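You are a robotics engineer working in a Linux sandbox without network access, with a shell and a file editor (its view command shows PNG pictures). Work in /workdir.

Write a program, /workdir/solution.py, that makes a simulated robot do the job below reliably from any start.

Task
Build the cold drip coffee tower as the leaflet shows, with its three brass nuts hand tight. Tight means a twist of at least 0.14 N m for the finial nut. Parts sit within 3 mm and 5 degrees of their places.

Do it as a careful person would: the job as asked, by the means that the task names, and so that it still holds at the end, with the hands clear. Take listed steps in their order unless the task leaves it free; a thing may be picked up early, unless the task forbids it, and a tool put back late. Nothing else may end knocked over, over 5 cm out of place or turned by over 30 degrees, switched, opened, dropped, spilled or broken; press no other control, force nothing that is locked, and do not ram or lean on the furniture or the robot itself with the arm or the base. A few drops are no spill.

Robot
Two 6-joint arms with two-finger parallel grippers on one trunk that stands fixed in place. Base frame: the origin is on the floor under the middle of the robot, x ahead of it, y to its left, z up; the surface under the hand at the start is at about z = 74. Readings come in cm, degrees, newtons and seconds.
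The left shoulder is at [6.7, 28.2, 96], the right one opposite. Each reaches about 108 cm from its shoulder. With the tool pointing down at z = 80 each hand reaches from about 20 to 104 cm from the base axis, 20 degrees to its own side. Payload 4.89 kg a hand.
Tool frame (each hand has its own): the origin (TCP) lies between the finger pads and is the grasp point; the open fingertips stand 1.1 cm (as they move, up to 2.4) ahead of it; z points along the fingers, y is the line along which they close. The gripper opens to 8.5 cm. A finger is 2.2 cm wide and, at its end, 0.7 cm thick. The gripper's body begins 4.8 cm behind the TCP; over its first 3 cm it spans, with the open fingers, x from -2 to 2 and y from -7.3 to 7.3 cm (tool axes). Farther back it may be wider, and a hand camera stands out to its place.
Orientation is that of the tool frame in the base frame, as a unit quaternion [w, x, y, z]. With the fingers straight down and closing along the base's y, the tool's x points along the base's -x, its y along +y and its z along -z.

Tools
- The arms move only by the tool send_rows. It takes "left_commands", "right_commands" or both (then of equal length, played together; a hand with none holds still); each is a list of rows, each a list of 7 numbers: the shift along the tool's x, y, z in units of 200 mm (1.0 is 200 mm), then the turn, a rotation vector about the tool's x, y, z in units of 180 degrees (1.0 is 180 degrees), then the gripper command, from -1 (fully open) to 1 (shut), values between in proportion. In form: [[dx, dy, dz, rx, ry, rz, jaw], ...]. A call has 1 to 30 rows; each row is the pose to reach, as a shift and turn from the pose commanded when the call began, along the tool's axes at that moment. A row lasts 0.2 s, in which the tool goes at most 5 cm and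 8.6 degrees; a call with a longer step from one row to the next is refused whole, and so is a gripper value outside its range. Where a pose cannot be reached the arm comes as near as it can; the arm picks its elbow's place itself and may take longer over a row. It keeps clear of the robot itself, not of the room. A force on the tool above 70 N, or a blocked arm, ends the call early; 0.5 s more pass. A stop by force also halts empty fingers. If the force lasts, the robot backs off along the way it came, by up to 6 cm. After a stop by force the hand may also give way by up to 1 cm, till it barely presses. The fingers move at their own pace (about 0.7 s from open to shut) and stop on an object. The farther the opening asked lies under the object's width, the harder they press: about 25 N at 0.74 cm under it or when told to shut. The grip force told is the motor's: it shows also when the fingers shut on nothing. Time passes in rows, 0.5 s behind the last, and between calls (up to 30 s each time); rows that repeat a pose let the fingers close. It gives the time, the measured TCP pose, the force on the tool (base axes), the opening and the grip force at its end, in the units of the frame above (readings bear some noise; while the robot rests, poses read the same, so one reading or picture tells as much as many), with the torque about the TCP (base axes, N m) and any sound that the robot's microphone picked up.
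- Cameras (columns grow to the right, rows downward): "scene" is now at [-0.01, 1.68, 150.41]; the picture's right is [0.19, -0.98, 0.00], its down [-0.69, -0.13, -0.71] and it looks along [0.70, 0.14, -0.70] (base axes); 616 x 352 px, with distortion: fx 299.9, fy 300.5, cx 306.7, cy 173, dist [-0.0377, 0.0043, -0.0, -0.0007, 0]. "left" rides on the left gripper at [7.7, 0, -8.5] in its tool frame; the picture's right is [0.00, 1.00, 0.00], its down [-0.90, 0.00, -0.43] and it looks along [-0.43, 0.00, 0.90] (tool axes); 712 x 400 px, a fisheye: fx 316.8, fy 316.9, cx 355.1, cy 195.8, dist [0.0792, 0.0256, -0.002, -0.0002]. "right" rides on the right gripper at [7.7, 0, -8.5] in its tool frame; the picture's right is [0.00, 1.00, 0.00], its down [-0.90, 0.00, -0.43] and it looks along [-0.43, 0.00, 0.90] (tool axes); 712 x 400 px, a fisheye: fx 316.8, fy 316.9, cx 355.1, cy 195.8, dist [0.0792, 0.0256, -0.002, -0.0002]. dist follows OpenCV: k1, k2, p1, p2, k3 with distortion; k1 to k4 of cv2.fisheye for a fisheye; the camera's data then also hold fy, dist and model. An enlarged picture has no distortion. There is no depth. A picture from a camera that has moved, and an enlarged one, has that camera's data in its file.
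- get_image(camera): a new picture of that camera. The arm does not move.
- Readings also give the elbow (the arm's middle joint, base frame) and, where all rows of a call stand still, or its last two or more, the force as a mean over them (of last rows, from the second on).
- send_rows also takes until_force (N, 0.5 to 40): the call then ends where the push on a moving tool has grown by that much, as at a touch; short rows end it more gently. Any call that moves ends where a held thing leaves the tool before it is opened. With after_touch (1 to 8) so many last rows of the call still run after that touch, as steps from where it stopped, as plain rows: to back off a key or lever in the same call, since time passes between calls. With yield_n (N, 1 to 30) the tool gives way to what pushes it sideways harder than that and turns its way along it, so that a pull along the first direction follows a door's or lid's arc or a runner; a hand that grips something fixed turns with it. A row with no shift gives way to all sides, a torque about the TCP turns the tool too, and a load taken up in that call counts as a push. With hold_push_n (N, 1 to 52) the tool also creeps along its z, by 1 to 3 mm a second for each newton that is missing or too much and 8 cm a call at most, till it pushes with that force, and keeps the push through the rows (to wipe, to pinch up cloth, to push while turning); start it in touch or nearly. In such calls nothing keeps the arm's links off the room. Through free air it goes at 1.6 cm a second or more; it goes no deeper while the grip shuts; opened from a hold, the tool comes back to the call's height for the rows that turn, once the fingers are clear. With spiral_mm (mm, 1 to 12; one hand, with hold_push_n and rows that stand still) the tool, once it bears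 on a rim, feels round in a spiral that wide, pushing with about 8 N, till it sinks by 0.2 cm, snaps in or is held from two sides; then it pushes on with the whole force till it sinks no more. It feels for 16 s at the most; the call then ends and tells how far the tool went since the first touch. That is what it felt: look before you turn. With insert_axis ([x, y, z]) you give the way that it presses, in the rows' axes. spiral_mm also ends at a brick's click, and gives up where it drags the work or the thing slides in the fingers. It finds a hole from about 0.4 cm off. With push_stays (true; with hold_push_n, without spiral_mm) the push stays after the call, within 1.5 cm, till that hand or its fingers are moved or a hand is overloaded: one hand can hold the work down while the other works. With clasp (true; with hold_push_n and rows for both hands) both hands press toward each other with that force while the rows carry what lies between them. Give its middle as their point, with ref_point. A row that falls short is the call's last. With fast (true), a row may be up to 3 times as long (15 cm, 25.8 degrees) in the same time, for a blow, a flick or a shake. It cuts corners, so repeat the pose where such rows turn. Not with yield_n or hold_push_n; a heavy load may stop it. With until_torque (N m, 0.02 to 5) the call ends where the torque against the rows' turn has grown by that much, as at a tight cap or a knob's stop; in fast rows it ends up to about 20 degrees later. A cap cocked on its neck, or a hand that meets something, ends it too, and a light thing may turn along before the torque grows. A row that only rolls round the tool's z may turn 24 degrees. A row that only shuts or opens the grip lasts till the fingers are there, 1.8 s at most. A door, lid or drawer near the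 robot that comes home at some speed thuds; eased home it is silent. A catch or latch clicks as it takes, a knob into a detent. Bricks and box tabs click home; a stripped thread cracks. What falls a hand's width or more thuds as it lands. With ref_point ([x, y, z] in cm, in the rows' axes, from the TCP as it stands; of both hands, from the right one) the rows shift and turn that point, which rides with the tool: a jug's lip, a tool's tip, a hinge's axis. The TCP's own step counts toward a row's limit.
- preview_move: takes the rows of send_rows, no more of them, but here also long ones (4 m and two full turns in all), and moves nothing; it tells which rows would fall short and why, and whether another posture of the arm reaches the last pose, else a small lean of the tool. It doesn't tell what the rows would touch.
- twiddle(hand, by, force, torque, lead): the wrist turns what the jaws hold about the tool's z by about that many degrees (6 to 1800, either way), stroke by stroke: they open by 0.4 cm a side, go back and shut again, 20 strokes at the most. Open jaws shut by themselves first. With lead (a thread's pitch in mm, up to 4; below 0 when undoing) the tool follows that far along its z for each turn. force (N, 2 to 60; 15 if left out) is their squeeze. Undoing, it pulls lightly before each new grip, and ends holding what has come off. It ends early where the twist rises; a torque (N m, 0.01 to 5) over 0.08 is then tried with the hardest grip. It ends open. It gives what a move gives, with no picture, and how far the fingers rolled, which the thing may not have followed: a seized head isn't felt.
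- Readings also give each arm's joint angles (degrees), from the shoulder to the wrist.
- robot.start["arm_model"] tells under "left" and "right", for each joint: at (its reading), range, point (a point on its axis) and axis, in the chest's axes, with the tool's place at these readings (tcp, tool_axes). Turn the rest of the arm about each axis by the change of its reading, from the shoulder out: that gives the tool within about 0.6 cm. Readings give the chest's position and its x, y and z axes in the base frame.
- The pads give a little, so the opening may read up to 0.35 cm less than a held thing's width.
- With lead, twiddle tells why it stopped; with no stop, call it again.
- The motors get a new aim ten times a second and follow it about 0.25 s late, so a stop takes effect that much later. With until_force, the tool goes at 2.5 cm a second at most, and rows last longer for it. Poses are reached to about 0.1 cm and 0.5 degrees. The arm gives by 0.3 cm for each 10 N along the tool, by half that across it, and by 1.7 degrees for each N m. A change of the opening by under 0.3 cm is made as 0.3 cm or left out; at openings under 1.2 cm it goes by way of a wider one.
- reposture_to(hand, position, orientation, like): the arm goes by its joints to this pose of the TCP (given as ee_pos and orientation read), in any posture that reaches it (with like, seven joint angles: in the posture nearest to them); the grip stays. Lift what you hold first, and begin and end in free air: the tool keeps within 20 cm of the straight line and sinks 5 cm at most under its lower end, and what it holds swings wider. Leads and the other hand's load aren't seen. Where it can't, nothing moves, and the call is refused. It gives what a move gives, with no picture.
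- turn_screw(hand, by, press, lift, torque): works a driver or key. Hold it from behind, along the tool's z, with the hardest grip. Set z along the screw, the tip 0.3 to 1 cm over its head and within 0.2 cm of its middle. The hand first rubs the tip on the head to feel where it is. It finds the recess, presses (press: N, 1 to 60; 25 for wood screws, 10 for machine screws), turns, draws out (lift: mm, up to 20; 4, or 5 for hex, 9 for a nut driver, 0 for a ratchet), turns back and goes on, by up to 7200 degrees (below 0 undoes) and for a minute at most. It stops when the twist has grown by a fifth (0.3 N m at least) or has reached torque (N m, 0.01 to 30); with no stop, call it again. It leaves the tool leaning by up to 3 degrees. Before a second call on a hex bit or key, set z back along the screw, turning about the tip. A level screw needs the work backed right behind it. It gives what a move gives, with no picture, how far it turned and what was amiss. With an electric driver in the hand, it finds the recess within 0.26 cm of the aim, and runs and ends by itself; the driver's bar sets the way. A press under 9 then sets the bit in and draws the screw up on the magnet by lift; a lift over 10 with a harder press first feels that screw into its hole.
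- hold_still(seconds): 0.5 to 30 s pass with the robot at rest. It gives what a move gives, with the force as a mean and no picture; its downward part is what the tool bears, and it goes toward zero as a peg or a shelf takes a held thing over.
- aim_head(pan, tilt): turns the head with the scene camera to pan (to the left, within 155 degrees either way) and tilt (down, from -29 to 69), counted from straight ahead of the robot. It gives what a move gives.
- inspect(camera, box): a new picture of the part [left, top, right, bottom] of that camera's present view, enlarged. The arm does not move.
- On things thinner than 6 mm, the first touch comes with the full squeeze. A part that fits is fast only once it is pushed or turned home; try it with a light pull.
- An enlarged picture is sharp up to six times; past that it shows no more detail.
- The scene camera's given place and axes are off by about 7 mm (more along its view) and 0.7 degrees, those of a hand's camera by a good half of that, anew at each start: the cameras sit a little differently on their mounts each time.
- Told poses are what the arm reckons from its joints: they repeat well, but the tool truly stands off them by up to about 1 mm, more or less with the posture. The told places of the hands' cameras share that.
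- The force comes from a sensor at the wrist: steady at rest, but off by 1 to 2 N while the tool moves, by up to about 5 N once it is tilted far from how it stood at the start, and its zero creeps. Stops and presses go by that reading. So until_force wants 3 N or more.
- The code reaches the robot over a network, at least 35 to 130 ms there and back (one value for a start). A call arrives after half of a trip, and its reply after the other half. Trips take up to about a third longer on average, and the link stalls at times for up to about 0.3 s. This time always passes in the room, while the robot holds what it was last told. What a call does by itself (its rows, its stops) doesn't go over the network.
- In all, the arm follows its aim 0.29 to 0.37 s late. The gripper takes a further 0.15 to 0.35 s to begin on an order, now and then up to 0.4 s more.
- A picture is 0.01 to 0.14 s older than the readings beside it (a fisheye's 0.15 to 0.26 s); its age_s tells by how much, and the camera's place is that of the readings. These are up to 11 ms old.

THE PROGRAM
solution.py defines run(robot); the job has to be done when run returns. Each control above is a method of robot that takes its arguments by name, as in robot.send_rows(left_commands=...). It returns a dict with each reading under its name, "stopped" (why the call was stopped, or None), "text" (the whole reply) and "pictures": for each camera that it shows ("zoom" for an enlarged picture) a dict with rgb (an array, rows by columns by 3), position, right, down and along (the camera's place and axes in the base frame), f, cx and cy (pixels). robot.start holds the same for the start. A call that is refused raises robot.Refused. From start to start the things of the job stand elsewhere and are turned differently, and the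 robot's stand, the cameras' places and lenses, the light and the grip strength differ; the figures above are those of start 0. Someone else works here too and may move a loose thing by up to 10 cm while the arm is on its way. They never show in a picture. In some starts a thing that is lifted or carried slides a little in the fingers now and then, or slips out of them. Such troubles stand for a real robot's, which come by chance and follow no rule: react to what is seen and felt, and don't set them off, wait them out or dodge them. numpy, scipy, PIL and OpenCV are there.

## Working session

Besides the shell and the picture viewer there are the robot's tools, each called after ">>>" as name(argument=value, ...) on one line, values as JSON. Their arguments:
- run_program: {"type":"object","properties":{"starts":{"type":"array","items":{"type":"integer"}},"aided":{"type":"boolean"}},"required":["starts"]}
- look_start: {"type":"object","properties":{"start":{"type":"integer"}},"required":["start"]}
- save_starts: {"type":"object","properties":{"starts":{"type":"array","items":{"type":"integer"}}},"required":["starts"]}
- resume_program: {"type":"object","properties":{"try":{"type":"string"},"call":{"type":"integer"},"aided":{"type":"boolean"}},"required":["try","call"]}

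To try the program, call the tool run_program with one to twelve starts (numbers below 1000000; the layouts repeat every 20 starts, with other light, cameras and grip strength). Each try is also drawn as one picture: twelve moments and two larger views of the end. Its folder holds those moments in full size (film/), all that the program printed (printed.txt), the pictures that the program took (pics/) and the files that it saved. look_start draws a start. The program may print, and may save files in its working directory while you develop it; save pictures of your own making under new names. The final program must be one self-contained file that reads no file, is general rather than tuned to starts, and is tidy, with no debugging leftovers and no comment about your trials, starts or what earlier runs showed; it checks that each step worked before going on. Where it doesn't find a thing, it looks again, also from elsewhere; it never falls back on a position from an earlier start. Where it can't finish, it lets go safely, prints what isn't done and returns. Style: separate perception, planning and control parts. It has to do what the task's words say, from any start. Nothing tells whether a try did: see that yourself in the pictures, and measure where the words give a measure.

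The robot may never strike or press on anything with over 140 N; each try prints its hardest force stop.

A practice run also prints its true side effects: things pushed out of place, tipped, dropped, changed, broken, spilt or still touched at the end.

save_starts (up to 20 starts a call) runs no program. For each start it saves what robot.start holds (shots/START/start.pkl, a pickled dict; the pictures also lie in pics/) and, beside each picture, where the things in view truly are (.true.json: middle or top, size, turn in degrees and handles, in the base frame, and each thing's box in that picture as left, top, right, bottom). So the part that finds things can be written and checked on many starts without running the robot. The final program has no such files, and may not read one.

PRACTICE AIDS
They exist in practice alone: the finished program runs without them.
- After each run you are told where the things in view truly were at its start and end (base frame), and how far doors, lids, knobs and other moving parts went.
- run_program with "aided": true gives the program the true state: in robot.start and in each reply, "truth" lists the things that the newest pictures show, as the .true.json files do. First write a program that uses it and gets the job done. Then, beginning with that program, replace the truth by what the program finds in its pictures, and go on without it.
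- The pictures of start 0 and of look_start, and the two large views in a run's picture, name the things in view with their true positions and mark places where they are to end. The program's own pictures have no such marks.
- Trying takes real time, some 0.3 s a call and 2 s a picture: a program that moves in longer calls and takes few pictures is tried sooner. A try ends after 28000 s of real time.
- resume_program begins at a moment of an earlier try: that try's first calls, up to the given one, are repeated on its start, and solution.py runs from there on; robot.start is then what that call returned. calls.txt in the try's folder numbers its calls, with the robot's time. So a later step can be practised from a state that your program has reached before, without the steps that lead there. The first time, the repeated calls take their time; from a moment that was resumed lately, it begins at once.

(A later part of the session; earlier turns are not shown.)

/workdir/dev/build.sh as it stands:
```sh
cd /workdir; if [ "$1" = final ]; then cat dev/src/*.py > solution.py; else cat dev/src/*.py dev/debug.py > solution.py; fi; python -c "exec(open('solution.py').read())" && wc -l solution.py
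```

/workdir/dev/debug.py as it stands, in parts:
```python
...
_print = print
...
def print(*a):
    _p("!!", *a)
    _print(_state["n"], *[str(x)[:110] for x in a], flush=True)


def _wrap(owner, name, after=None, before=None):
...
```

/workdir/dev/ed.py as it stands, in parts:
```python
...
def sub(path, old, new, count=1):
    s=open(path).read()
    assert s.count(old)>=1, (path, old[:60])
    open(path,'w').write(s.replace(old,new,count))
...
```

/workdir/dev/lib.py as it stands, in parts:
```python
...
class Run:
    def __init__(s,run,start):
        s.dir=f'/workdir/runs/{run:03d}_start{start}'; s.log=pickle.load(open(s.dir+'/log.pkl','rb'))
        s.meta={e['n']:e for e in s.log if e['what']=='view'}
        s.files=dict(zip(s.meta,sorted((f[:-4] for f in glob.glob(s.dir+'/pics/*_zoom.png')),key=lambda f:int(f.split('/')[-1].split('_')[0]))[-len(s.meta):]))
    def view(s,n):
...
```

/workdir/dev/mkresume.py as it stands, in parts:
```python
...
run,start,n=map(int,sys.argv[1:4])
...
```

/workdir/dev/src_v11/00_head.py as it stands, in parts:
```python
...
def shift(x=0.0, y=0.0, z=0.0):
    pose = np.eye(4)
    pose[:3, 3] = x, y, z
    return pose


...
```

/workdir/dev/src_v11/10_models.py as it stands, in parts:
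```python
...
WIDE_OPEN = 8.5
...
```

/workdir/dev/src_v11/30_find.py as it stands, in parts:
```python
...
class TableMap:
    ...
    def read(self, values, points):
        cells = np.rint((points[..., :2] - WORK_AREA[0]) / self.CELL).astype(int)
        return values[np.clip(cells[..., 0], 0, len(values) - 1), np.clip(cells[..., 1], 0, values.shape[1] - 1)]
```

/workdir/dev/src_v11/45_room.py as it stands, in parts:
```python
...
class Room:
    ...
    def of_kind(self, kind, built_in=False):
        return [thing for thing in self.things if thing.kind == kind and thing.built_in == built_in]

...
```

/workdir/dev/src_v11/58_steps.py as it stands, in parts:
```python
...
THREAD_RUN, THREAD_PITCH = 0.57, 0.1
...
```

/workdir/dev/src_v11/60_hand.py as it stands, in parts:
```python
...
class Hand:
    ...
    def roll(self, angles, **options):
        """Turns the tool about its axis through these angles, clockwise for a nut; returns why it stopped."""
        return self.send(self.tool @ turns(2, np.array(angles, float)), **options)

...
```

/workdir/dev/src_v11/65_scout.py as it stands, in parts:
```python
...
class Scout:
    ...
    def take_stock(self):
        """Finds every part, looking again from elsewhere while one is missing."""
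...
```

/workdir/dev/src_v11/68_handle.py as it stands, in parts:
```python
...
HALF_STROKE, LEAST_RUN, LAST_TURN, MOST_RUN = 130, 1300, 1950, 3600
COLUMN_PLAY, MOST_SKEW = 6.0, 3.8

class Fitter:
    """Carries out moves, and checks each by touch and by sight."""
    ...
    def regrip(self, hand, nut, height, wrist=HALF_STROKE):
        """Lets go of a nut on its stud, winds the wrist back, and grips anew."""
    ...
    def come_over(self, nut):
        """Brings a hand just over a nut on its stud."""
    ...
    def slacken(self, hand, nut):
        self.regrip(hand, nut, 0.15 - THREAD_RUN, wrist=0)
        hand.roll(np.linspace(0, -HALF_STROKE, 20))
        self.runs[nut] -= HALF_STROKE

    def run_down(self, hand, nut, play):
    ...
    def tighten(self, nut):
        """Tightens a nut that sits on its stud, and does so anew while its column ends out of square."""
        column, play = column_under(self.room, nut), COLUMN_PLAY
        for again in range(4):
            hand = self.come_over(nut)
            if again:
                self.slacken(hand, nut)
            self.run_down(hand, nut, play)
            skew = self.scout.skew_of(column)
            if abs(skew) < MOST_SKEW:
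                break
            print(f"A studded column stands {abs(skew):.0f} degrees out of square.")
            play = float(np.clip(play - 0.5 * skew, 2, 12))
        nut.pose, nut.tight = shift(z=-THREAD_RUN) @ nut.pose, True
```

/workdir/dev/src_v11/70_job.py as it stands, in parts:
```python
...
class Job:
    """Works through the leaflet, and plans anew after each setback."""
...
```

```bash
cd /workdir; cat > /tmp/e.py <<'E'
exec(open('/workdir/dev/ed.py').read())
sub('68_handle.py','''        self.regrip(hand, nut, 0.15 - THREAD_RUN, wrist=0)
        hand.roll(np.linspace(0, -HALF_STROKE, 20))
        self.runs[nut] -= HALF_STROKE
''','''        """Undoes a nut, and turns it on again so far that its column comes to the front of its play."""
        for wrist, angle in ((-70, -200), (HALF_STROKE, 70)):
            self.regrip(hand, nut, 0.15 - THREAD_RUN, wrist)
            hand.roll(np.linspace(0, angle, 21))
            self.runs[nut] += angle
''')
sub('68_handle.py','''        for again in range(4):
            hand = self.come_over(nut)''','''        for again in range(MOST_TIGHTENINGS):
            hand = self.come_over(nut)''')
sub('68_handle.py','''            print(f"A studded column stands {abs(skew):.0f} degrees out of square.")
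            play = float(np.clip(play - 0.5 * skew, 2, 12))
''','''            play = float(np.clip(play - 0.7 * skew, 0, 14))
        else:
            print(f"Not done: a studded column stays {abs(skew):.0f} degrees out of square.")
''')
sub('68_handle.py','COLUMN_PLAY, MOST_SKEW = 6.0, 3.8','COLUMN_PLAY, MOST_SKEW, MOST_TIGHTENINGS = 6.0, 4.1, 7')
E
python /tmp/e.py; cat > dev/x_trace.py <<'E'

_wrap(Scout, "skew_of", lambda r, s, c: _print("seen", round(r, 1)))
_wrap(Fitter, "stroke", lambda r, f, h, nut, play: _print("  stroke play", round(play, 1), r, round(f.runs[nut])))
def _collect(job):
    global MOST_SKEW, MOST_TIGHTENINGS
    MOST_SKEW, MOST_TIGHTENINGS = 0, 4
    job.scout.take_stock()
    for h in job.hands: h.opening = WIDE_OPEN
    f = job.fitter
    inner = Fitter.run_down
    for nut in sorted(job.room.of_kind("nut", built_in=True), key=lambda n: n.tight):
        if nut.tight: nut.pose = shift(z=THREAD_RUN) @ nut.pose
        nut.tight, f.runs[nut] = False, 2210
        def first(*a): f.run_down = lambda *a: inner(f, *a)
        f.run_down = first
        f.tighten(nut)
Job.build = _collect
Job.leave = lambda s: None
E
python dev/mkresume.py 55 100 575 dev/x_trace.py
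```

```text
2783 solution.py
```

>>> resume_program(try="055_start100", call=644, aided=true)

```text
start 100: the program ran to its end; ended at 2667 s after 302 calls; force stops 0; side effects: none; picture: runs/057_start100/film.png
truly, at the start (base frame, cm): tower foot middle [82.9, 18.0, 75.7], turned -90.0 degrees; long column middle [78.9, -16.2, 82.2], turned -84.0 degrees; studded column middle [72.9, -16.8, 81.2], turned -84.0 degrees; long column middle [79.5, -21.3, 82.2], turned -84.0 degrees; studded column middle [73.5, -22.0, 81.2], turned -84.0 degrees; long column middle [80.0, -26.5, 82.2], turned -84.0 degrees; studded column middle [74.1, -27.2, 81.2], turned -84.0 degrees; tower shelf middle [76.3, 39.6, 76.0], turned -36.0 degrees; tower shelf middle [103.2, 22.3, 74.6], turned 10.0 degrees; carafe middle [67.8, 61.6, 78.0], turned -3.0 degrees; carafe funnel middle [84.6, 61.2, 75.0], turned 121.0 degrees; filter holder middle [97.9, 51.0, 75.5], turned -128.0 degrees; filter disc middle [84.5, 3.5, 75.1], turned -53.0 degrees; amber grounds barrel middle [89.1, -27.5, 76.9], turned 75.0 degrees; drip spreader middle [63.5, -21.7, 74.8], turned -142.0 degrees; drip valve middle [72.6, -0.5, 75.7], turned 97.0 degrees
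truly, at the end (base frame, cm): tower foot middle [75.9, 12.6, 75.7], turned -98.0 degrees; long column middle [81.2, 11.9, 83.2], turned -9.0 degrees; studded column middle [81.2, 11.9, 95.2], turned -9.0 degrees; long column middle [72.6, 18.5, 83.2], turned -11.0 degrees; studded column middle [72.6, 18.5, 95.2], turned -12.0 degrees; long column middle [71.2, 7.9, 83.2], turned 81.0 degrees; studded column middle [71.2, 7.9, 95.2], turned 79.0 degrees; tower shelf middle [76.6, 12.5, 88.4], turned -98.0 degrees; tower shelf middle [76.5, 12.6, 99.6], turned -98.0 degrees; carafe middle [75.0, 12.7, 80.0], turned -40.0 degrees; carafe funnel middle [75.0, 12.7, 84.1], turned 93.0 degrees; filter holder middle [75.0, 12.7, 89.0], turned -156.0 degrees; amber grounds barrel middle [75.1, 12.7, 92.7], turned 107.0 degrees; drip spreader middle [75.1, 12.7, 95.7], turned -110.0 degrees; drip valve middle [72.6, -0.5, 75.7], turned 97.0 degrees; water flask middle [86.1, -6.4, 78.5], turned 160.0 degrees
seen 4.8
  stroke play 2.6 True 2190
seen 1.1
  stroke play 1.9 True 2171
seen 0.4
  stroke play 1.6 True 2155
seen -2.7
676 Not done: a studded column stays 3 degrees out of square.
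seen 3.3
  stroke play 3.7 True 2204
seen -0.8
  stroke play 4.2 True 2198
seen -1.9
  stroke play 5.5 True 2186
seen -1.2
776 Not done: a studded column stays 1 degrees out of square.
seen 3.0
  stroke play 3.9 True 2194
seen -1.2
  stroke play 4.8 True 2185
seen -2.7
  stroke play 6.7 True 2178
seen -3.8
877 Not done: a studded column stays 4 degrees out of square.
877 Not done: valve, water glass, lid
```

```bash
cd /workdir; cp -r dev/src dev/src_v12; bash dev/build.sh final; awk 'length>120' solution.py | wc -l; grep -n "development\|debug\|pickle\|open(" solution.py; python -m pyflakes solution.py 2>&1 | head; python -c "
import importlib.util as u; s=u.spec_from_file_location('s','solution.py'); m=u.module_from_spec(s); s.loader.exec_module(m); print(m.run)"; md5sum solution.py
```

```text
2606 solution.py
0
python3.13: No module named pyflakes
<function run at 0x7f6da14c14e0>
e62e43c230dbce48bc307675ba4846d5  solution.py
```

>>> run_program(starts=[104,105,106,108,109,110,112,120])

```text
start 104: the program ran to its end; ended at 2072 s after 742 calls; force stops 0; side effects: none; picture: runs/058_start104/film.png
truly, at the start (base frame, cm): tower foot middle [80.5, 22.9, 75.7], turned -107.0 degrees; long column middle [81.5, -7.2, 82.2], turned -84.0 degrees; studded column middle [75.5, -7.9, 81.2], turned -84.0 degrees; long column middle [82.1, -12.4, 82.2], turned -84.0 degrees; studded column middle [76.1, -13.0, 81.2], turned -84.0 degrees; long column middle [82.7, -17.5, 82.2], turned -84.0 degrees; studded column middle [76.7, -18.2, 81.2], turned -84.0 degrees; tower shelf middle [73.9, 45.5, 76.0], turned -88.0 degrees; tower shelf middle [91.9, 46.0, 76.0], turned -5.0 degrees; carafe middle [87.3, 64.4, 78.0], turned -9.0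 degrees; carafe funnel middle [68.1, 69.3, 75.0], turned 62.0 degrees; filter holder middle [67.1, 57.9, 75.5], turned -91.0 degrees; filter disc middle [65.7, -22.1, 75.1], turned -8.0 degrees; amber grounds barrel middle [97.6, 23.4, 76.9], turned -15.0 degrees; drip spreader middle [64.2, -8.3, 74.8], turned -95.0 degrees; drip valve middle [63.8, 30.6, 75.7], turned -110.0 degrees
truly, at the end (base frame, cm): tower foot middle [75.7, 16.1, 75.7], turned -94.0 degrees; long column middle [80.9, 15.8, 83.2], turned -94.0 degrees; studded column middle [80.9, 15.8, 95.2], turned -4.0 degrees; long column middle [71.3, 11.0, 83.2], turned -93.0 degrees; studded column middle [71.3, 11.0, 95.2], turned -92.0 degrees; long column middle [72.0, 21.8, 83.2], turned -4.0 degrees; studded column middle [71.9, 21.8, 95.2], turned -94.0 degrees; tower shelf middle [76.3, 16.1, 99.6], turned -94.0 degrees; tower shelf middle [76.3, 16.1, 88.4], turned -93.0 degrees; carafe middle [74.8, 16.2, 80.0], turned -43.0 degrees; carafe funnel middle [74.8, 16.1, 84.1], turned 8.0 degrees; filter holder middle [74.7, 16.2, 89.0], turned -134.0 degrees; filter disc middle [74.7, 16.2, 90.5], turned 19.0 degrees; amber grounds barrel middle [74.7, 16.2, 92.7], turned -19.0 degrees; drip spreader middle [74.6, 16.3, 95.7], turned -78.0 degrees; drip valve middle [74.7, 16.3, 100.5], turned -114.0 degrees
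Setback: the studded column slipped out of the fingers
Setback: the fingers didn't get hold of the studded column
Setback: the fingers didn't get hold of the studded column
The tower stands, with its three nuts tight.

start 105: the program ran to its end; ended at 1784 s after 670 calls; force stops 0; side effects: none; picture: runs/058_start105/film.png
truly, at the start (base frame, cm): tower foot middle [85.5, 10.2, 75.7], turned -1.0 degrees; long column middle [81.8, -20.6, 82.2], turned -103.0 degrees; studded column middle [75.9, -19.2, 81.2], turned -103.0 degrees; long column middle [80.6, -25.6, 82.2], turned -103.0 degrees; studded column middle [74.7, -24.3, 81.2], turned -103.0 degrees; long column middle [79.4, -30.7, 82.2], turned -103.0 degrees; studded column middle [73.5, -29.3, 81.2], turned -103.0 degrees; tower shelf middle [75.6, 38.8, 76.0], turned -3.0 degrees; tower shelf middle [93.8, 37.5, 75.9], turned 178.0 degrees; carafe middle [79.7, 52.9, 78.0], turned 66.0 degrees; carafe funnel middle [61.8, 46.4, 75.0], turned 7.0 degrees; filter holder middle [60.9, 35.7, 75.5], turned 7.0 degrees; filter disc middle [70.3, 27.6, 75.1], turned 85.0 degrees; amber grounds barrel middle [92.7, -15.3, 76.9], turned -158.0 degrees; drip spreader middle [66.2, -23.5, 74.8], turned 0.0 degrees; drip valve middle [69.8, -2.4, 75.7], turned 180.0 degrees
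truly, at the end (base frame, cm): tower foot middle [73.8, 8.4, 75.7], turned -23.0 degrees; long column middle [77.1, 2.5, 83.2], turned 157.0 degrees; studded column middle [67.2, 6.8, 95.2], turned 160.0 degrees; long column middle [67.3, 6.8, 83.2], turned 158.0 degrees; studded column middle [77.1, 2.5, 95.2], turned 157.0 degrees; long column middle [75.9, 13.2, 83.2], turned -23.0 degrees; studded column middle [75.9, 13.2, 95.2], turned -22.0 degrees; tower shelf middle [74.1, 8.9, 88.4], turned -23.0 degrees; tower shelf middle [74.0, 8.9, 99.6], turned -24.0 degrees; carafe middle [73.4, 7.5, 80.0], turned 33.0 degrees; carafe funnel middle [73.4, 7.5, 84.1], turned -27.0 degrees; filter holder middle [73.5, 7.5, 89.0], turned 4.0 degrees; filter disc middle [73.4, 7.4, 90.5], turned 62.0 degrees; amber grounds barrel middle [73.5, 7.6, 92.7], turned -151.0 degrees; drip spreader middle [73.6, 7.6, 95.7], turned 16.0 degrees; drip valve middle [73.4, 7.5, 100.5], turned 156.0 degrees
The tower stands, with its three nuts tight.

start 106: the program ran to its end; ended at 2077 s after 737 calls; force stops 0; side effects: none; picture: runs/058_start106/film.png
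truly, at the start (base frame, cm): tower foot middle [88.7, 5.2, 75.7], turned -94.0 degrees; long column middle [84.8, -13.5, 82.2], turned -51.0 degrees; studded column middle [80.1, -17.3, 81.2], turned -51.0 degrees; long column middle [88.0, -17.6, 82.2], turned -51.0 degrees; studded column middle [83.3, -21.3, 81.2], turned -51.0 degrees; long column middle [91.2, -21.6, 82.2], turned -51.0 degrees; studded column middle [86.6, -25.4, 81.2], turned -51.0 degrees; tower shelf middle [68.0, 31.8, 76.0], turned -172.0 degrees; tower shelf middle [94.3, 32.7, 76.0], turned 63.0 degrees; carafe middle [90.3, 55.0, 78.0], turned -10.0 degrees; carafe funnel middle [80.5, 43.9, 75.0], turned -102.0 degrees; filter holder middle [68.4, 51.0, 75.5], turned -72.0 degrees; filter disc middle [99.8, -8.7, 75.1], turned -84.0 degrees; amber grounds barrel middle [67.7, -37.4, 76.9], turned 165.0 degrees; drip spreader middle [77.3, -34.8, 74.8], turned -159.0 degrees; drip valve middle [73.8, 7.4, 75.7], turned -155.0 degrees
truly, at the end (base frame, cm): tower foot middle [75.4, 6.1, 75.7], turned -49.0 degrees; long column middle [75.9, -0.7, 83.2], turned -50.0 degrees; studded column middle [79.4, 9.6, 95.2], turned -47.0 degrees; long column middle [68.8, 7.4, 83.2], turned -50.0 degrees; studded column middle [68.8, 7.4, 95.2], turned -49.0 degrees; long column middle [79.4, 9.6, 83.2], turned -48.0 degrees; studded column middle [75.9, -0.6, 95.2], turned -50.0 degrees; tower shelf middle [75.9, 6.5, 99.6], turned -49.0 degrees; tower shelf middle [75.9, 6.5, 88.4], turned -49.0 degrees; carafe middle [74.7, 5.5, 80.0], turned -49.0 degrees; carafe funnel middle [74.7, 5.5, 84.1], turned -130.0 degrees; filter holder middle [74.7, 5.5, 89.0], turned -111.0 degrees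; amber grounds barrel middle [74.7, 5.5, 92.7], turned -167.0 degrees; drip spreader middle [74.8, 5.5, 95.7], turned -138.0 degrees; drip valve middle [74.7, 5.5, 100.5], turned 134.0 degrees; water flask middle [74.7, 5.4, 105.1], turned 101.0 degrees
Setback: the fingers didn't get hold of the valve
Setback: the valve lies otherwise than it seemed
Setback: the valve slipped out of the fingers
Setback: no arm found a way to fit the valve
Setback: the lid isn't where it should be
The tower stands, with its three nuts tight.

start 108: the program ran to its end; ended at 1907 s after 708 calls; force stops 0; side effects: none; picture: runs/058_start108/film.png
truly, at the start (base frame, cm): tower foot middle [87.7, 3.8, 75.7], turned -90.0 degrees; long column middle [85.6, -27.2, 82.2], turned -87.0 degrees; studded column middle [79.6, -27.5, 81.2], turned -87.0 degrees; long column middle [85.9, -32.4, 82.2], turned -87.0 degrees; studded column middle [79.9, -32.7, 81.2], turned -87.0 degrees; long column middle [86.2, -37.5, 82.2], turned -87.0 degrees; studded column middle [80.3, -37.9, 81.2], turned -87.0 degrees; tower shelf middle [67.0, 31.6, 75.5], turned -97.0 degrees; tower shelf middle [85.2, 24.0, 76.0], turned -160.0 degrees; carafe middle [90.4, 41.2, 78.0], turned 25.0 degrees; carafe funnel middle [79.4, 39.5, 75.0], turned 145.0 degrees; filter holder middle [63.7, 46.0, 75.5], turned 104.0 degrees; filter disc middle [65.9, 3.6, 75.1], turned -168.0 degrees; amber grounds barrel middle [73.3, -45.4, 76.9], turned -82.0 degrees; drip spreader middle [104.9, -8.0, 74.8], turned 1.0 degrees; drip valve middle [68.5, -32.1, 75.7], turned 109.0 degrees
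truly, at the end (base frame, cm): tower foot middle [75.5, 2.8, 75.7], turned -44.0 degrees; long column middle [79.2, 6.6, 83.2], turned -44.0 degrees; studded column middle [76.5, -3.8, 95.2], turned -45.0 degrees; long column middle [68.8, 3.6, 83.2], turned -43.0 degrees; studded column middle [79.2, 6.6, 95.2], turned -43.0 degrees; long column middle [76.5, -3.9, 83.2], turned -45.0 degrees; studded column middle [68.8, 3.6, 95.2], turned -40.0 degrees; tower shelf middle [75.9, 3.3, 88.4], turned -44.0 degrees; tower shelf middle [75.9, 3.3, 99.6], turned -44.0 degrees; carafe middle [74.8, 2.1, 80.0], turned -10.0 degrees; carafe funnel middle [74.8, 2.1, 84.1], turned 111.0 degrees; filter holder middle [74.8, 2.2, 89.0], turned 69.0 degrees; filter disc middle [74.9, 2.2, 90.5], turned -161.0 degrees; amber grounds barrel middle [74.8, 2.2, 92.7], turned -46.0 degrees; drip spreader middle [74.8, 2.2, 95.7], turned 57.0 degrees; drip valve middle [74.9, 2.2, 100.5], turned 96.0 degrees
Setback: the fingers didn't get hold of the filter disc
The tower stands, with its three nuts tight.

start 109: the program ran to its end; ended at 1879 s after 700 calls; force stops 0; side effects: none; picture: runs/058_start109/film.png
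truly, at the start (base frame, cm): tower foot middle [86.7, 18.9, 75.7], turned -88.0 degrees; long column middle [83.7, -13.6, 82.2], turned -82.0 degrees; studded column middle [77.7, -14.4, 81.2], turned -82.0 degrees; long column middle [84.3, -18.8, 82.2], turned -82.0 degrees; studded column middle [78.4, -19.6, 81.2], turned -82.0 degrees; long column middle [85.0, -23.9, 82.2], turned -82.0 degrees; studded column middle [79.1, -24.7, 81.2], turned -82.0 degrees; tower shelf middle [69.3, 38.4, 76.0], turned 170.0 degrees; tower shelf middle [87.9, 38.9, 76.0], turned -90.0 degrees; carafe middle [85.3, 56.9, 78.0], turned -32.0 degrees; carafe funnel middle [95.4, 51.8, 75.0], turned -76.0 degrees; filter holder middle [70.0, 57.3, 75.5], turned -178.0 degrees; filter disc middle [68.8, 7.0, 75.1], turned 171.0 degrees; amber grounds barrel middle [94.7, -5.8, 76.9], turned 56.0 degrees; drip spreader middle [65.2, -25.3, 74.8], turned -1.0 degrees; drip valve middle [81.1, -3.3, 75.7], turned 180.0 degrees
truly, at the end (base frame, cm): tower foot middle [73.1, 10.4, 75.7], turned -104.0 degrees; long column middle [78.3, 9.2, 83.2], turned -105.0 degrees; studded column middle [70.4, 16.6, 95.2], turned -102.0 degrees; long column middle [70.4, 16.6, 83.2], turned 76.0 degrees; studded column middle [78.3, 9.2, 95.2], turned -107.0 degrees; long column middle [67.9, 6.2, 83.2], turned 77.0 degrees; studded column middle [67.9, 6.2, 95.2], turned 79.0 degrees; tower shelf middle [73.7, 10.3, 99.6], turned -104.0 degrees; tower shelf middle [73.7, 10.3, 88.4], turned -103.0 degrees; carafe middle [72.2, 10.7, 80.0], turned -66.0 degrees; carafe funnel middle [72.1, 10.6, 84.1], turned -120.0 degrees; filter holder middle [72.2, 10.7, 89.0], turned 113.0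 degrees; filter disc middle [72.2, 10.7, 90.5], turned 168.0 degrees; amber grounds barrel middle [72.2, 10.7, 92.7], turned 73.0 degrees; drip spreader middle [72.3, 10.7, 95.7], turned 26.0 degrees; drip valve middle [72.3, 10.7, 100.5], turned 176.0 degrees
Setback: the fingers didn't get hold of the filter holder
The tower stands, with its three nuts tight.

start 110: the program ran to its end; ended at 2240 s after 850 calls; force stops 0; side effects: none; picture: runs/058_start110/film.png
truly, at the start (base frame, cm): tower foot middle [100.1, 3.3, 75.7], turned 64.0 degrees; long column middle [87.1, -32.3, 82.2], turned -109.0 degrees; studded column middle [81.4, -30.4, 81.2], turned -109.0 degrees; long column middle [85.4, -37.2, 82.2], turned -109.0 degrees; studded column middle [79.8, -35.3, 81.2], turned -109.0 degrees; long column middle [83.8, -42.1, 82.2], turned -109.0 degrees; studded column middle [78.1, -40.2, 81.2], turned -109.0 degrees; tower shelf middle [69.8, 20.8, 76.0], turned -180.0 degrees; tower shelf middle [91.0, 23.0, 76.0], turned -90.0 degrees; carafe middle [88.2, 36.6, 78.0], turned -25.0 degrees; carafe funnel middle [71.4, 40.4, 75.0], turned -99.0 degrees; filter holder middle [86.3, 50.1, 75.5], turned 65.0 degrees; filter disc middle [66.4, -41.4, 75.1], turned -98.0 degrees; amber grounds barrel middle [110.8, -18.3, 76.9], turned -120.0 degrees; drip spreader middle [70.8, -13.2, 74.8], turned -53.0 degrees; drip valve middle [91.3, -20.5, 75.7], turned 88.0 degrees
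truly, at the end (base frame, cm): tower foot middle [75.7, 1.5, 75.7], turned 90.0 degrees; long column middle [70.4, 1.5, 83.2], turned 177.0 degrees; studded column middle [70.4, 1.5, 95.2], turned 175.0 degrees; long column middle [79.7, -3.9, 83.2], turned -90.0 degrees; studded column middle [79.8, 6.8, 95.2], turned -178.0 degrees; long column middle [79.8, 6.8, 83.2], turned 1.0 degrees; studded column middle [79.7, -4.0, 95.2], turned -2.0 degrees; tower shelf middle [75.1, 1.5, 88.4], turned 90.0 degrees; tower shelf middle [75.1, 1.5, 99.6], turned 89.0 degrees; carafe middle [76.7, 1.5, 80.0], turned -55.0 degrees; carafe funnel middle [76.6, 1.5, 84.1], turned -130.0 degrees; filter holder middle [76.6, 1.5, 89.0], turned 45.0 degrees; filter disc middle [76.6, 1.5, 90.5], turned -48.0 degrees; amber grounds barrel middle [76.5, 1.4, 92.7], turned 48.0 degrees; drip spreader middle [76.5, 1.4, 95.7], turned -113.0 degrees; drip valve middle [76.6, 1.5, 100.5], turned 77.0 degrees
Setback: the fingers didn't get hold of the foot
Setback: the barrel slipped out of the fingers
The tower stands, with its three nuts tight.

start 112: the program ran to its end; ended at 1804 s after 671 calls; force stops 0; side effects: none; picture: runs/058_start112/film.png
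truly, at the start (base frame, cm): tower foot middle [82.4, 10.7, 75.7], turned 93.0 degrees; long column middle [91.4, -19.1, 82.2], turned -71.0 degrees; studded column middle [85.7, -21.1, 81.2], turned -71.0 degrees; long column middle [93.0, -24.1, 82.2], turned -71.0 degrees; studded column middle [87.3, -26.0, 81.2], turned -71.0 degrees; long column middle [94.7, -29.0, 82.2], turned -71.0 degrees; studded column middle [89.0, -30.9, 81.2], turned -71.0 degrees; tower shelf middle [68.0, 33.6, 76.0], turned -20.0 degrees; tower shelf middle [88.2, 33.6, 76.0], turned 92.0 degrees; carafe middle [83.3, 47.5, 78.0], turned -166.0 degrees; carafe funnel middle [79.7, 61.3, 75.0], turned -129.0 degrees; filter holder middle [68.4, 57.6, 75.5], turned -60.0 degrees; filter disc middle [94.2, -8.8, 75.1], turned -135.0 degrees; amber grounds barrel middle [67.7, 8.0, 76.9], turned -60.0 degrees; drip spreader middle [65.9, -21.3, 74.8], turned -77.0 degrees; drip valve middle [70.3, -7.9, 75.7], turned 128.0 degrees
truly, at the end (base frame, cm): tower foot middle [74.0, 9.3, 75.7], turned 98.0 degrees; long column middle [68.7, 8.6, 83.2], turned 7.0 degrees; studded column middle [77.3, 15.1, 95.2], turned -82.0 degrees; long column middle [78.7, 4.5, 83.2], turned 98.0 degrees; studded column middle [78.7, 4.5, 95.2], turned 10.0 degrees; long column middle [77.3, 15.2, 83.2], turned -82.0 degrees; studded column middle [68.7, 8.6, 95.2], turned 7.0 degrees; tower shelf middle [73.3, 9.2, 99.6], turned 97.0 degrees; tower shelf middle [73.4, 9.2, 88.4], turned 98.0 degrees; carafe middle [74.9, 9.4, 80.0], turned 172.0 degrees; carafe funnel middle [75.0, 9.4, 84.1], turned -171.0 degrees; filter holder middle [74.9, 9.4, 89.0], turned -77.0 degrees; amber grounds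 barrel middle [74.9, 9.5, 92.7], turned -63.0 degrees; drip spreader middle [74.9, 9.5, 95.7], turned -60.0 degrees; drip valve middle [74.9, 9.4, 100.5], turned 115.0 degrees; water flask middle [74.9, 9.4, 105.1], turned -148.0 degrees
Setback: the fingers didn't get hold of the filter holder
The tower stands, with its three nuts tight.

start 120: the program ran to its end; ended at 1731 s after 668 calls; force stops 0; side effects: none; picture: runs/058_start120/film.png
truly, at the start (base frame, cm): tower foot middle [82.9, 18.0, 75.7], turned -90.0 degrees; long column middle [78.9, -16.2, 82.2], turned -84.0 degrees; studded column middle [72.9, -16.8, 81.2], turned -84.0 degrees; long column middle [79.5, -21.3, 82.2], turned -84.0 degrees; studded column middle [73.5, -22.0, 81.2], turned -84.0 degrees; long column middle [80.0, -26.5, 82.2], turned -84.0 degrees; studded column middle [74.1, -27.2, 81.2], turned -84.0 degrees; tower shelf middle [76.3, 39.6, 76.0], turned -36.0 degrees; tower shelf middle [103.2, 22.3, 74.6], turned 10.0 degrees; carafe middle [67.8, 61.6, 78.0], turned -3.0 degrees; carafe funnel middle [84.6, 61.2, 75.0], turned 121.0 degrees; filter holder middle [97.9, 51.0, 75.5], turned -128.0 degrees; filter disc middle [84.5, 3.5, 75.1], turned -53.0 degrees; amber grounds barrel middle [89.1, -27.5, 76.9], turned 75.0 degrees; drip spreader middle [63.5, -21.7, 74.8], turned -142.0 degrees; drip valve middle [72.6, -0.5, 75.7], turned 97.0 degrees
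truly, at the end (base frame, cm): tower foot middle [76.3, 12.5, 75.7], turned -96.0 degrees; long column middle [81.5, 11.9, 83.2], turned -8.0 degrees; studded column middle [81.5, 11.9, 95.2], turned -10.0 degrees; long column middle [72.8, 18.3, 83.2], turned -8.0 degrees; studded column middle [72.8, 18.3, 95.2], turned 172.0 degrees; long column middle [71.6, 7.6, 83.2], turned 83.0 degrees; studded column middle [71.6, 7.6, 95.2], turned 82.0 degrees; tower shelf middle [76.9, 12.4, 88.4], turned -97.0 degrees; tower shelf middle [76.8, 12.4, 99.6], turned -97.0 degrees; carafe middle [75.3, 12.6, 80.0], turned -41.0 degrees; carafe funnel middle [75.2, 12.7, 84.1], turned 84.0 degrees; filter holder middle [75.3, 12.6, 89.0], turned -153.0 degrees; filter disc middle [75.3, 12.6, 90.5], turned -60.0 degrees; amber grounds barrel middle [75.3, 12.6, 92.7], turned 98.0 degrees; drip spreader middle [75.2, 12.6, 95.7], turned -118.0 degrees; drip valve middle [75.3, 12.6, 100.5], turned 110.0 degrees
Setback: the carafe isn't where it should be
The tower stands, with its three nuts tight.
```

```bash
cd /workdir; ls runs/058_start104 runs/058_start104/film; python - <<'E'
import cv2,glob
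for f in sorted(glob.glob('/workdir/runs/058_start104/film/*')): print(f,cv2.imread(f).shape)
print(cv2.imread('/workdir/runs/058_start104/film.png').shape)
E
```

```text
runs/058_start104:
calls.txt
film
film.png
pics
printed.txt
solution.py

runs/058_start104/film:
00_0s.png
01_77s.png
02_123s.png
03_228s.png
04_320s.png
05_504s.png
06_699s.png
07_1024s.png
08_1202s.png
09_1487s.png
10_1743s.png
11_2072s.png
/workdir/runs/058_start104/film/00_0s.png (400, 640, 3)
/workdir/runs/058_start104/film/01_77s.png (400, 640, 3)
/workdir/runs/058_start104/film/02_123s.png (400, 640, 3)
/workdir/runs/058_start104/film/03_228s.png (400, 640, 3)
/workdir/runs/058_start104/film/04_320s.png (400, 640, 3)
/workdir/runs/058_start104/film/05_504s.png (400, 640, 3)
/workdir/runs/058_start104/film/06_699s.png (400, 640, 3)
/workdir/runs/058_start104/film/07_1024s.png (400, 640, 3)
/workdir/runs/058_start104/film/08_1202s.png (400, 640, 3)
/workdir/runs/058_start104/film/09_1487s.png (400, 640, 3)
/workdir/runs/058_start104/film/10_1743s.png (400, 640, 3)
/workdir/runs/058_start104/film/11_2072s.png (400, 640, 3)
(1000, 1280, 3)
```

View /workdir/runs/058_start110/film.png

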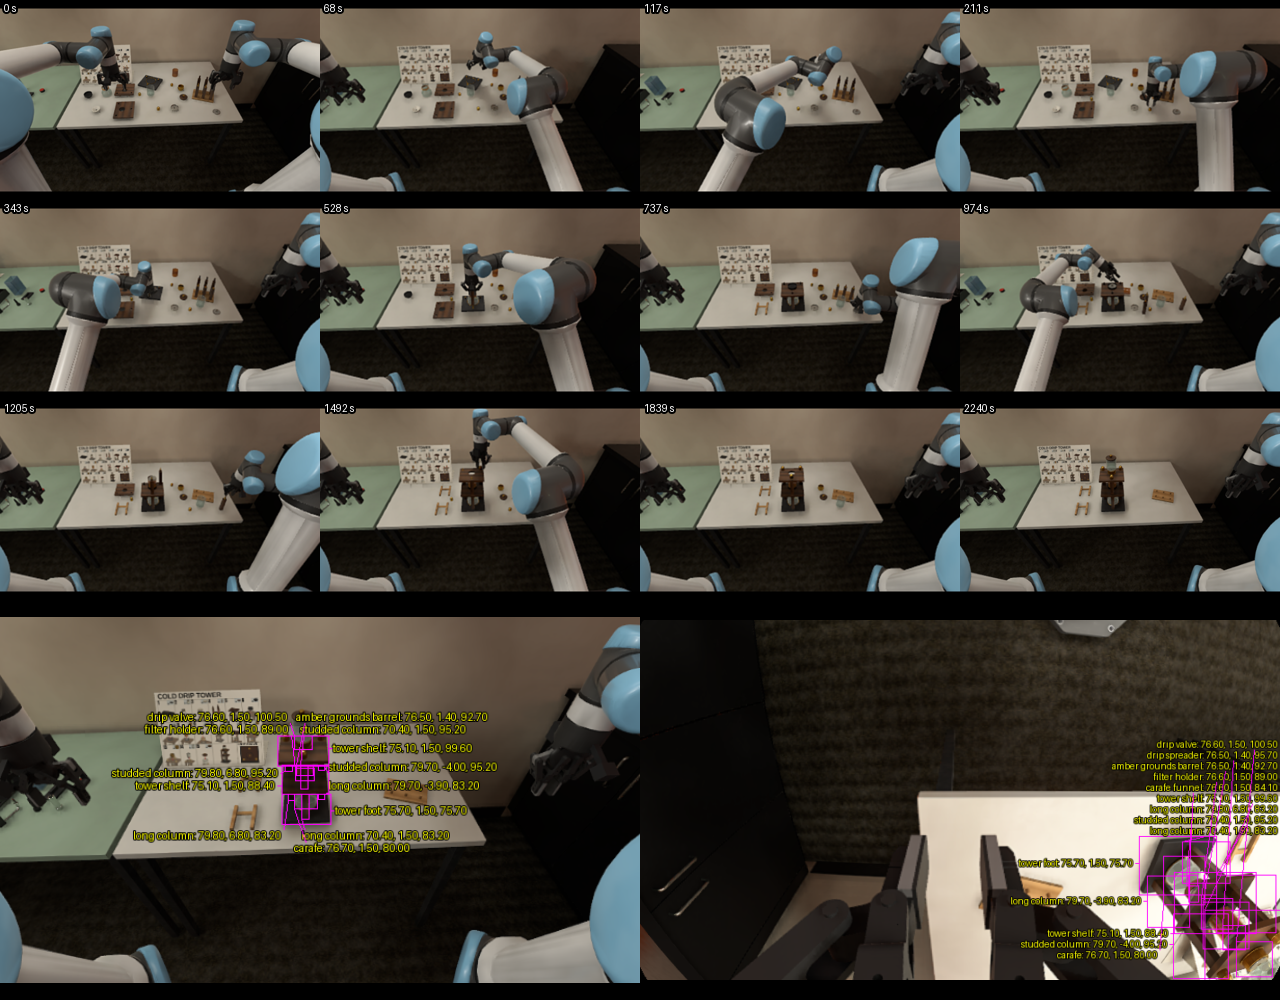

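```bash
cd /workdir; cat > dev/ends.py <<'E'
import cv2,glob,sys,numpy as np
cells=[]
for d in sys.argv[1:]:
    ps=sorted(glob.glob(d+'/pics/*_zoom.png'),key=lambda f:int(f.split('/')[-1].split('_')[0]))
    def fit(im,w,h):
        k=min(w/im.shape[1],h/im.shape[0]); im=cv2.resize(im,None,fx=k,fy=k,interpolation=cv2.INTER_AREA if k<1 else cv2.INTER_CUBIC)
        im=(255*(im/np.percentile(im,99)).clip(0,1)**0.7).astype(np.uint8)
        o=np.zeros((h,w,3),np.uint8); o[:im.shape[0],:im.shape[1]]=im[:h,:w]; return o
    last=cv2.imread(sorted(glob.glob(d+'/film/*'))[-1])[60:250,130:500]
    c=np.hstack([fit(cv2.imread(ps[-2]),300,250),fit(last,480,250)])
    cv2.putText(c,d.split('start')[-1],(5,20),0,0.7,(0,255,255),2); cells.append(c)
while len(cells)%2: cells.append(np.zeros_like(cells[0]))
cv2.imwrite('/tmp/m.png',np.vstack([np.hstack(cells[i:i+2]) for i in range(0,len(cells),2)]))
E
python dev/ends.py runs/058_*
```

```text
(no output)
```

View /tmp/m.png

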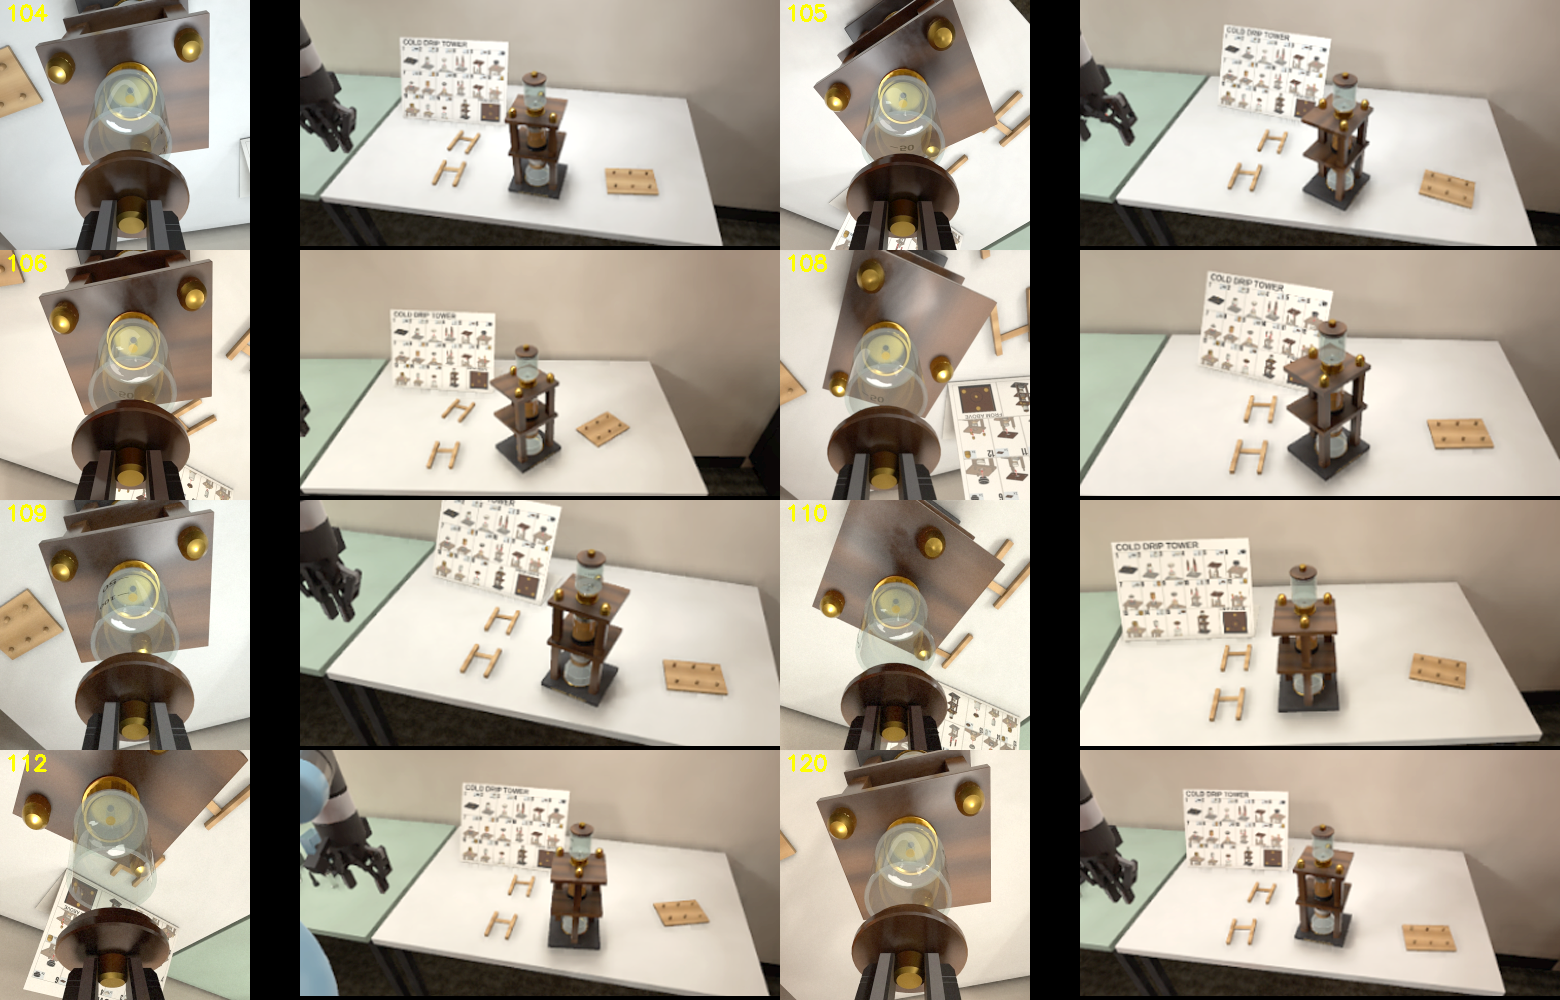

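```bash
cd /workdir; sed -i 's/MOST_TIGHTENINGS = 6.0, 4.1, 7/MOST_TIGHTENINGS = 6.0, 3.4, 7/' dev/src/68_handle.py; cp -r dev/src dev/src_v13; bash dev/build.sh final; grep -n "MOST_SKEW" solution.py; md5sum solution.py
```

```text
2606 solution.py
2250:COLUMN_PLAY, MOST_SKEW, MOST_TIGHTENINGS = 6.0, 3.4, 7
2474:            if abs(skew) < MOST_SKEW:
db0e5664e55b94e4deeb374de8d56178  solution.py
```

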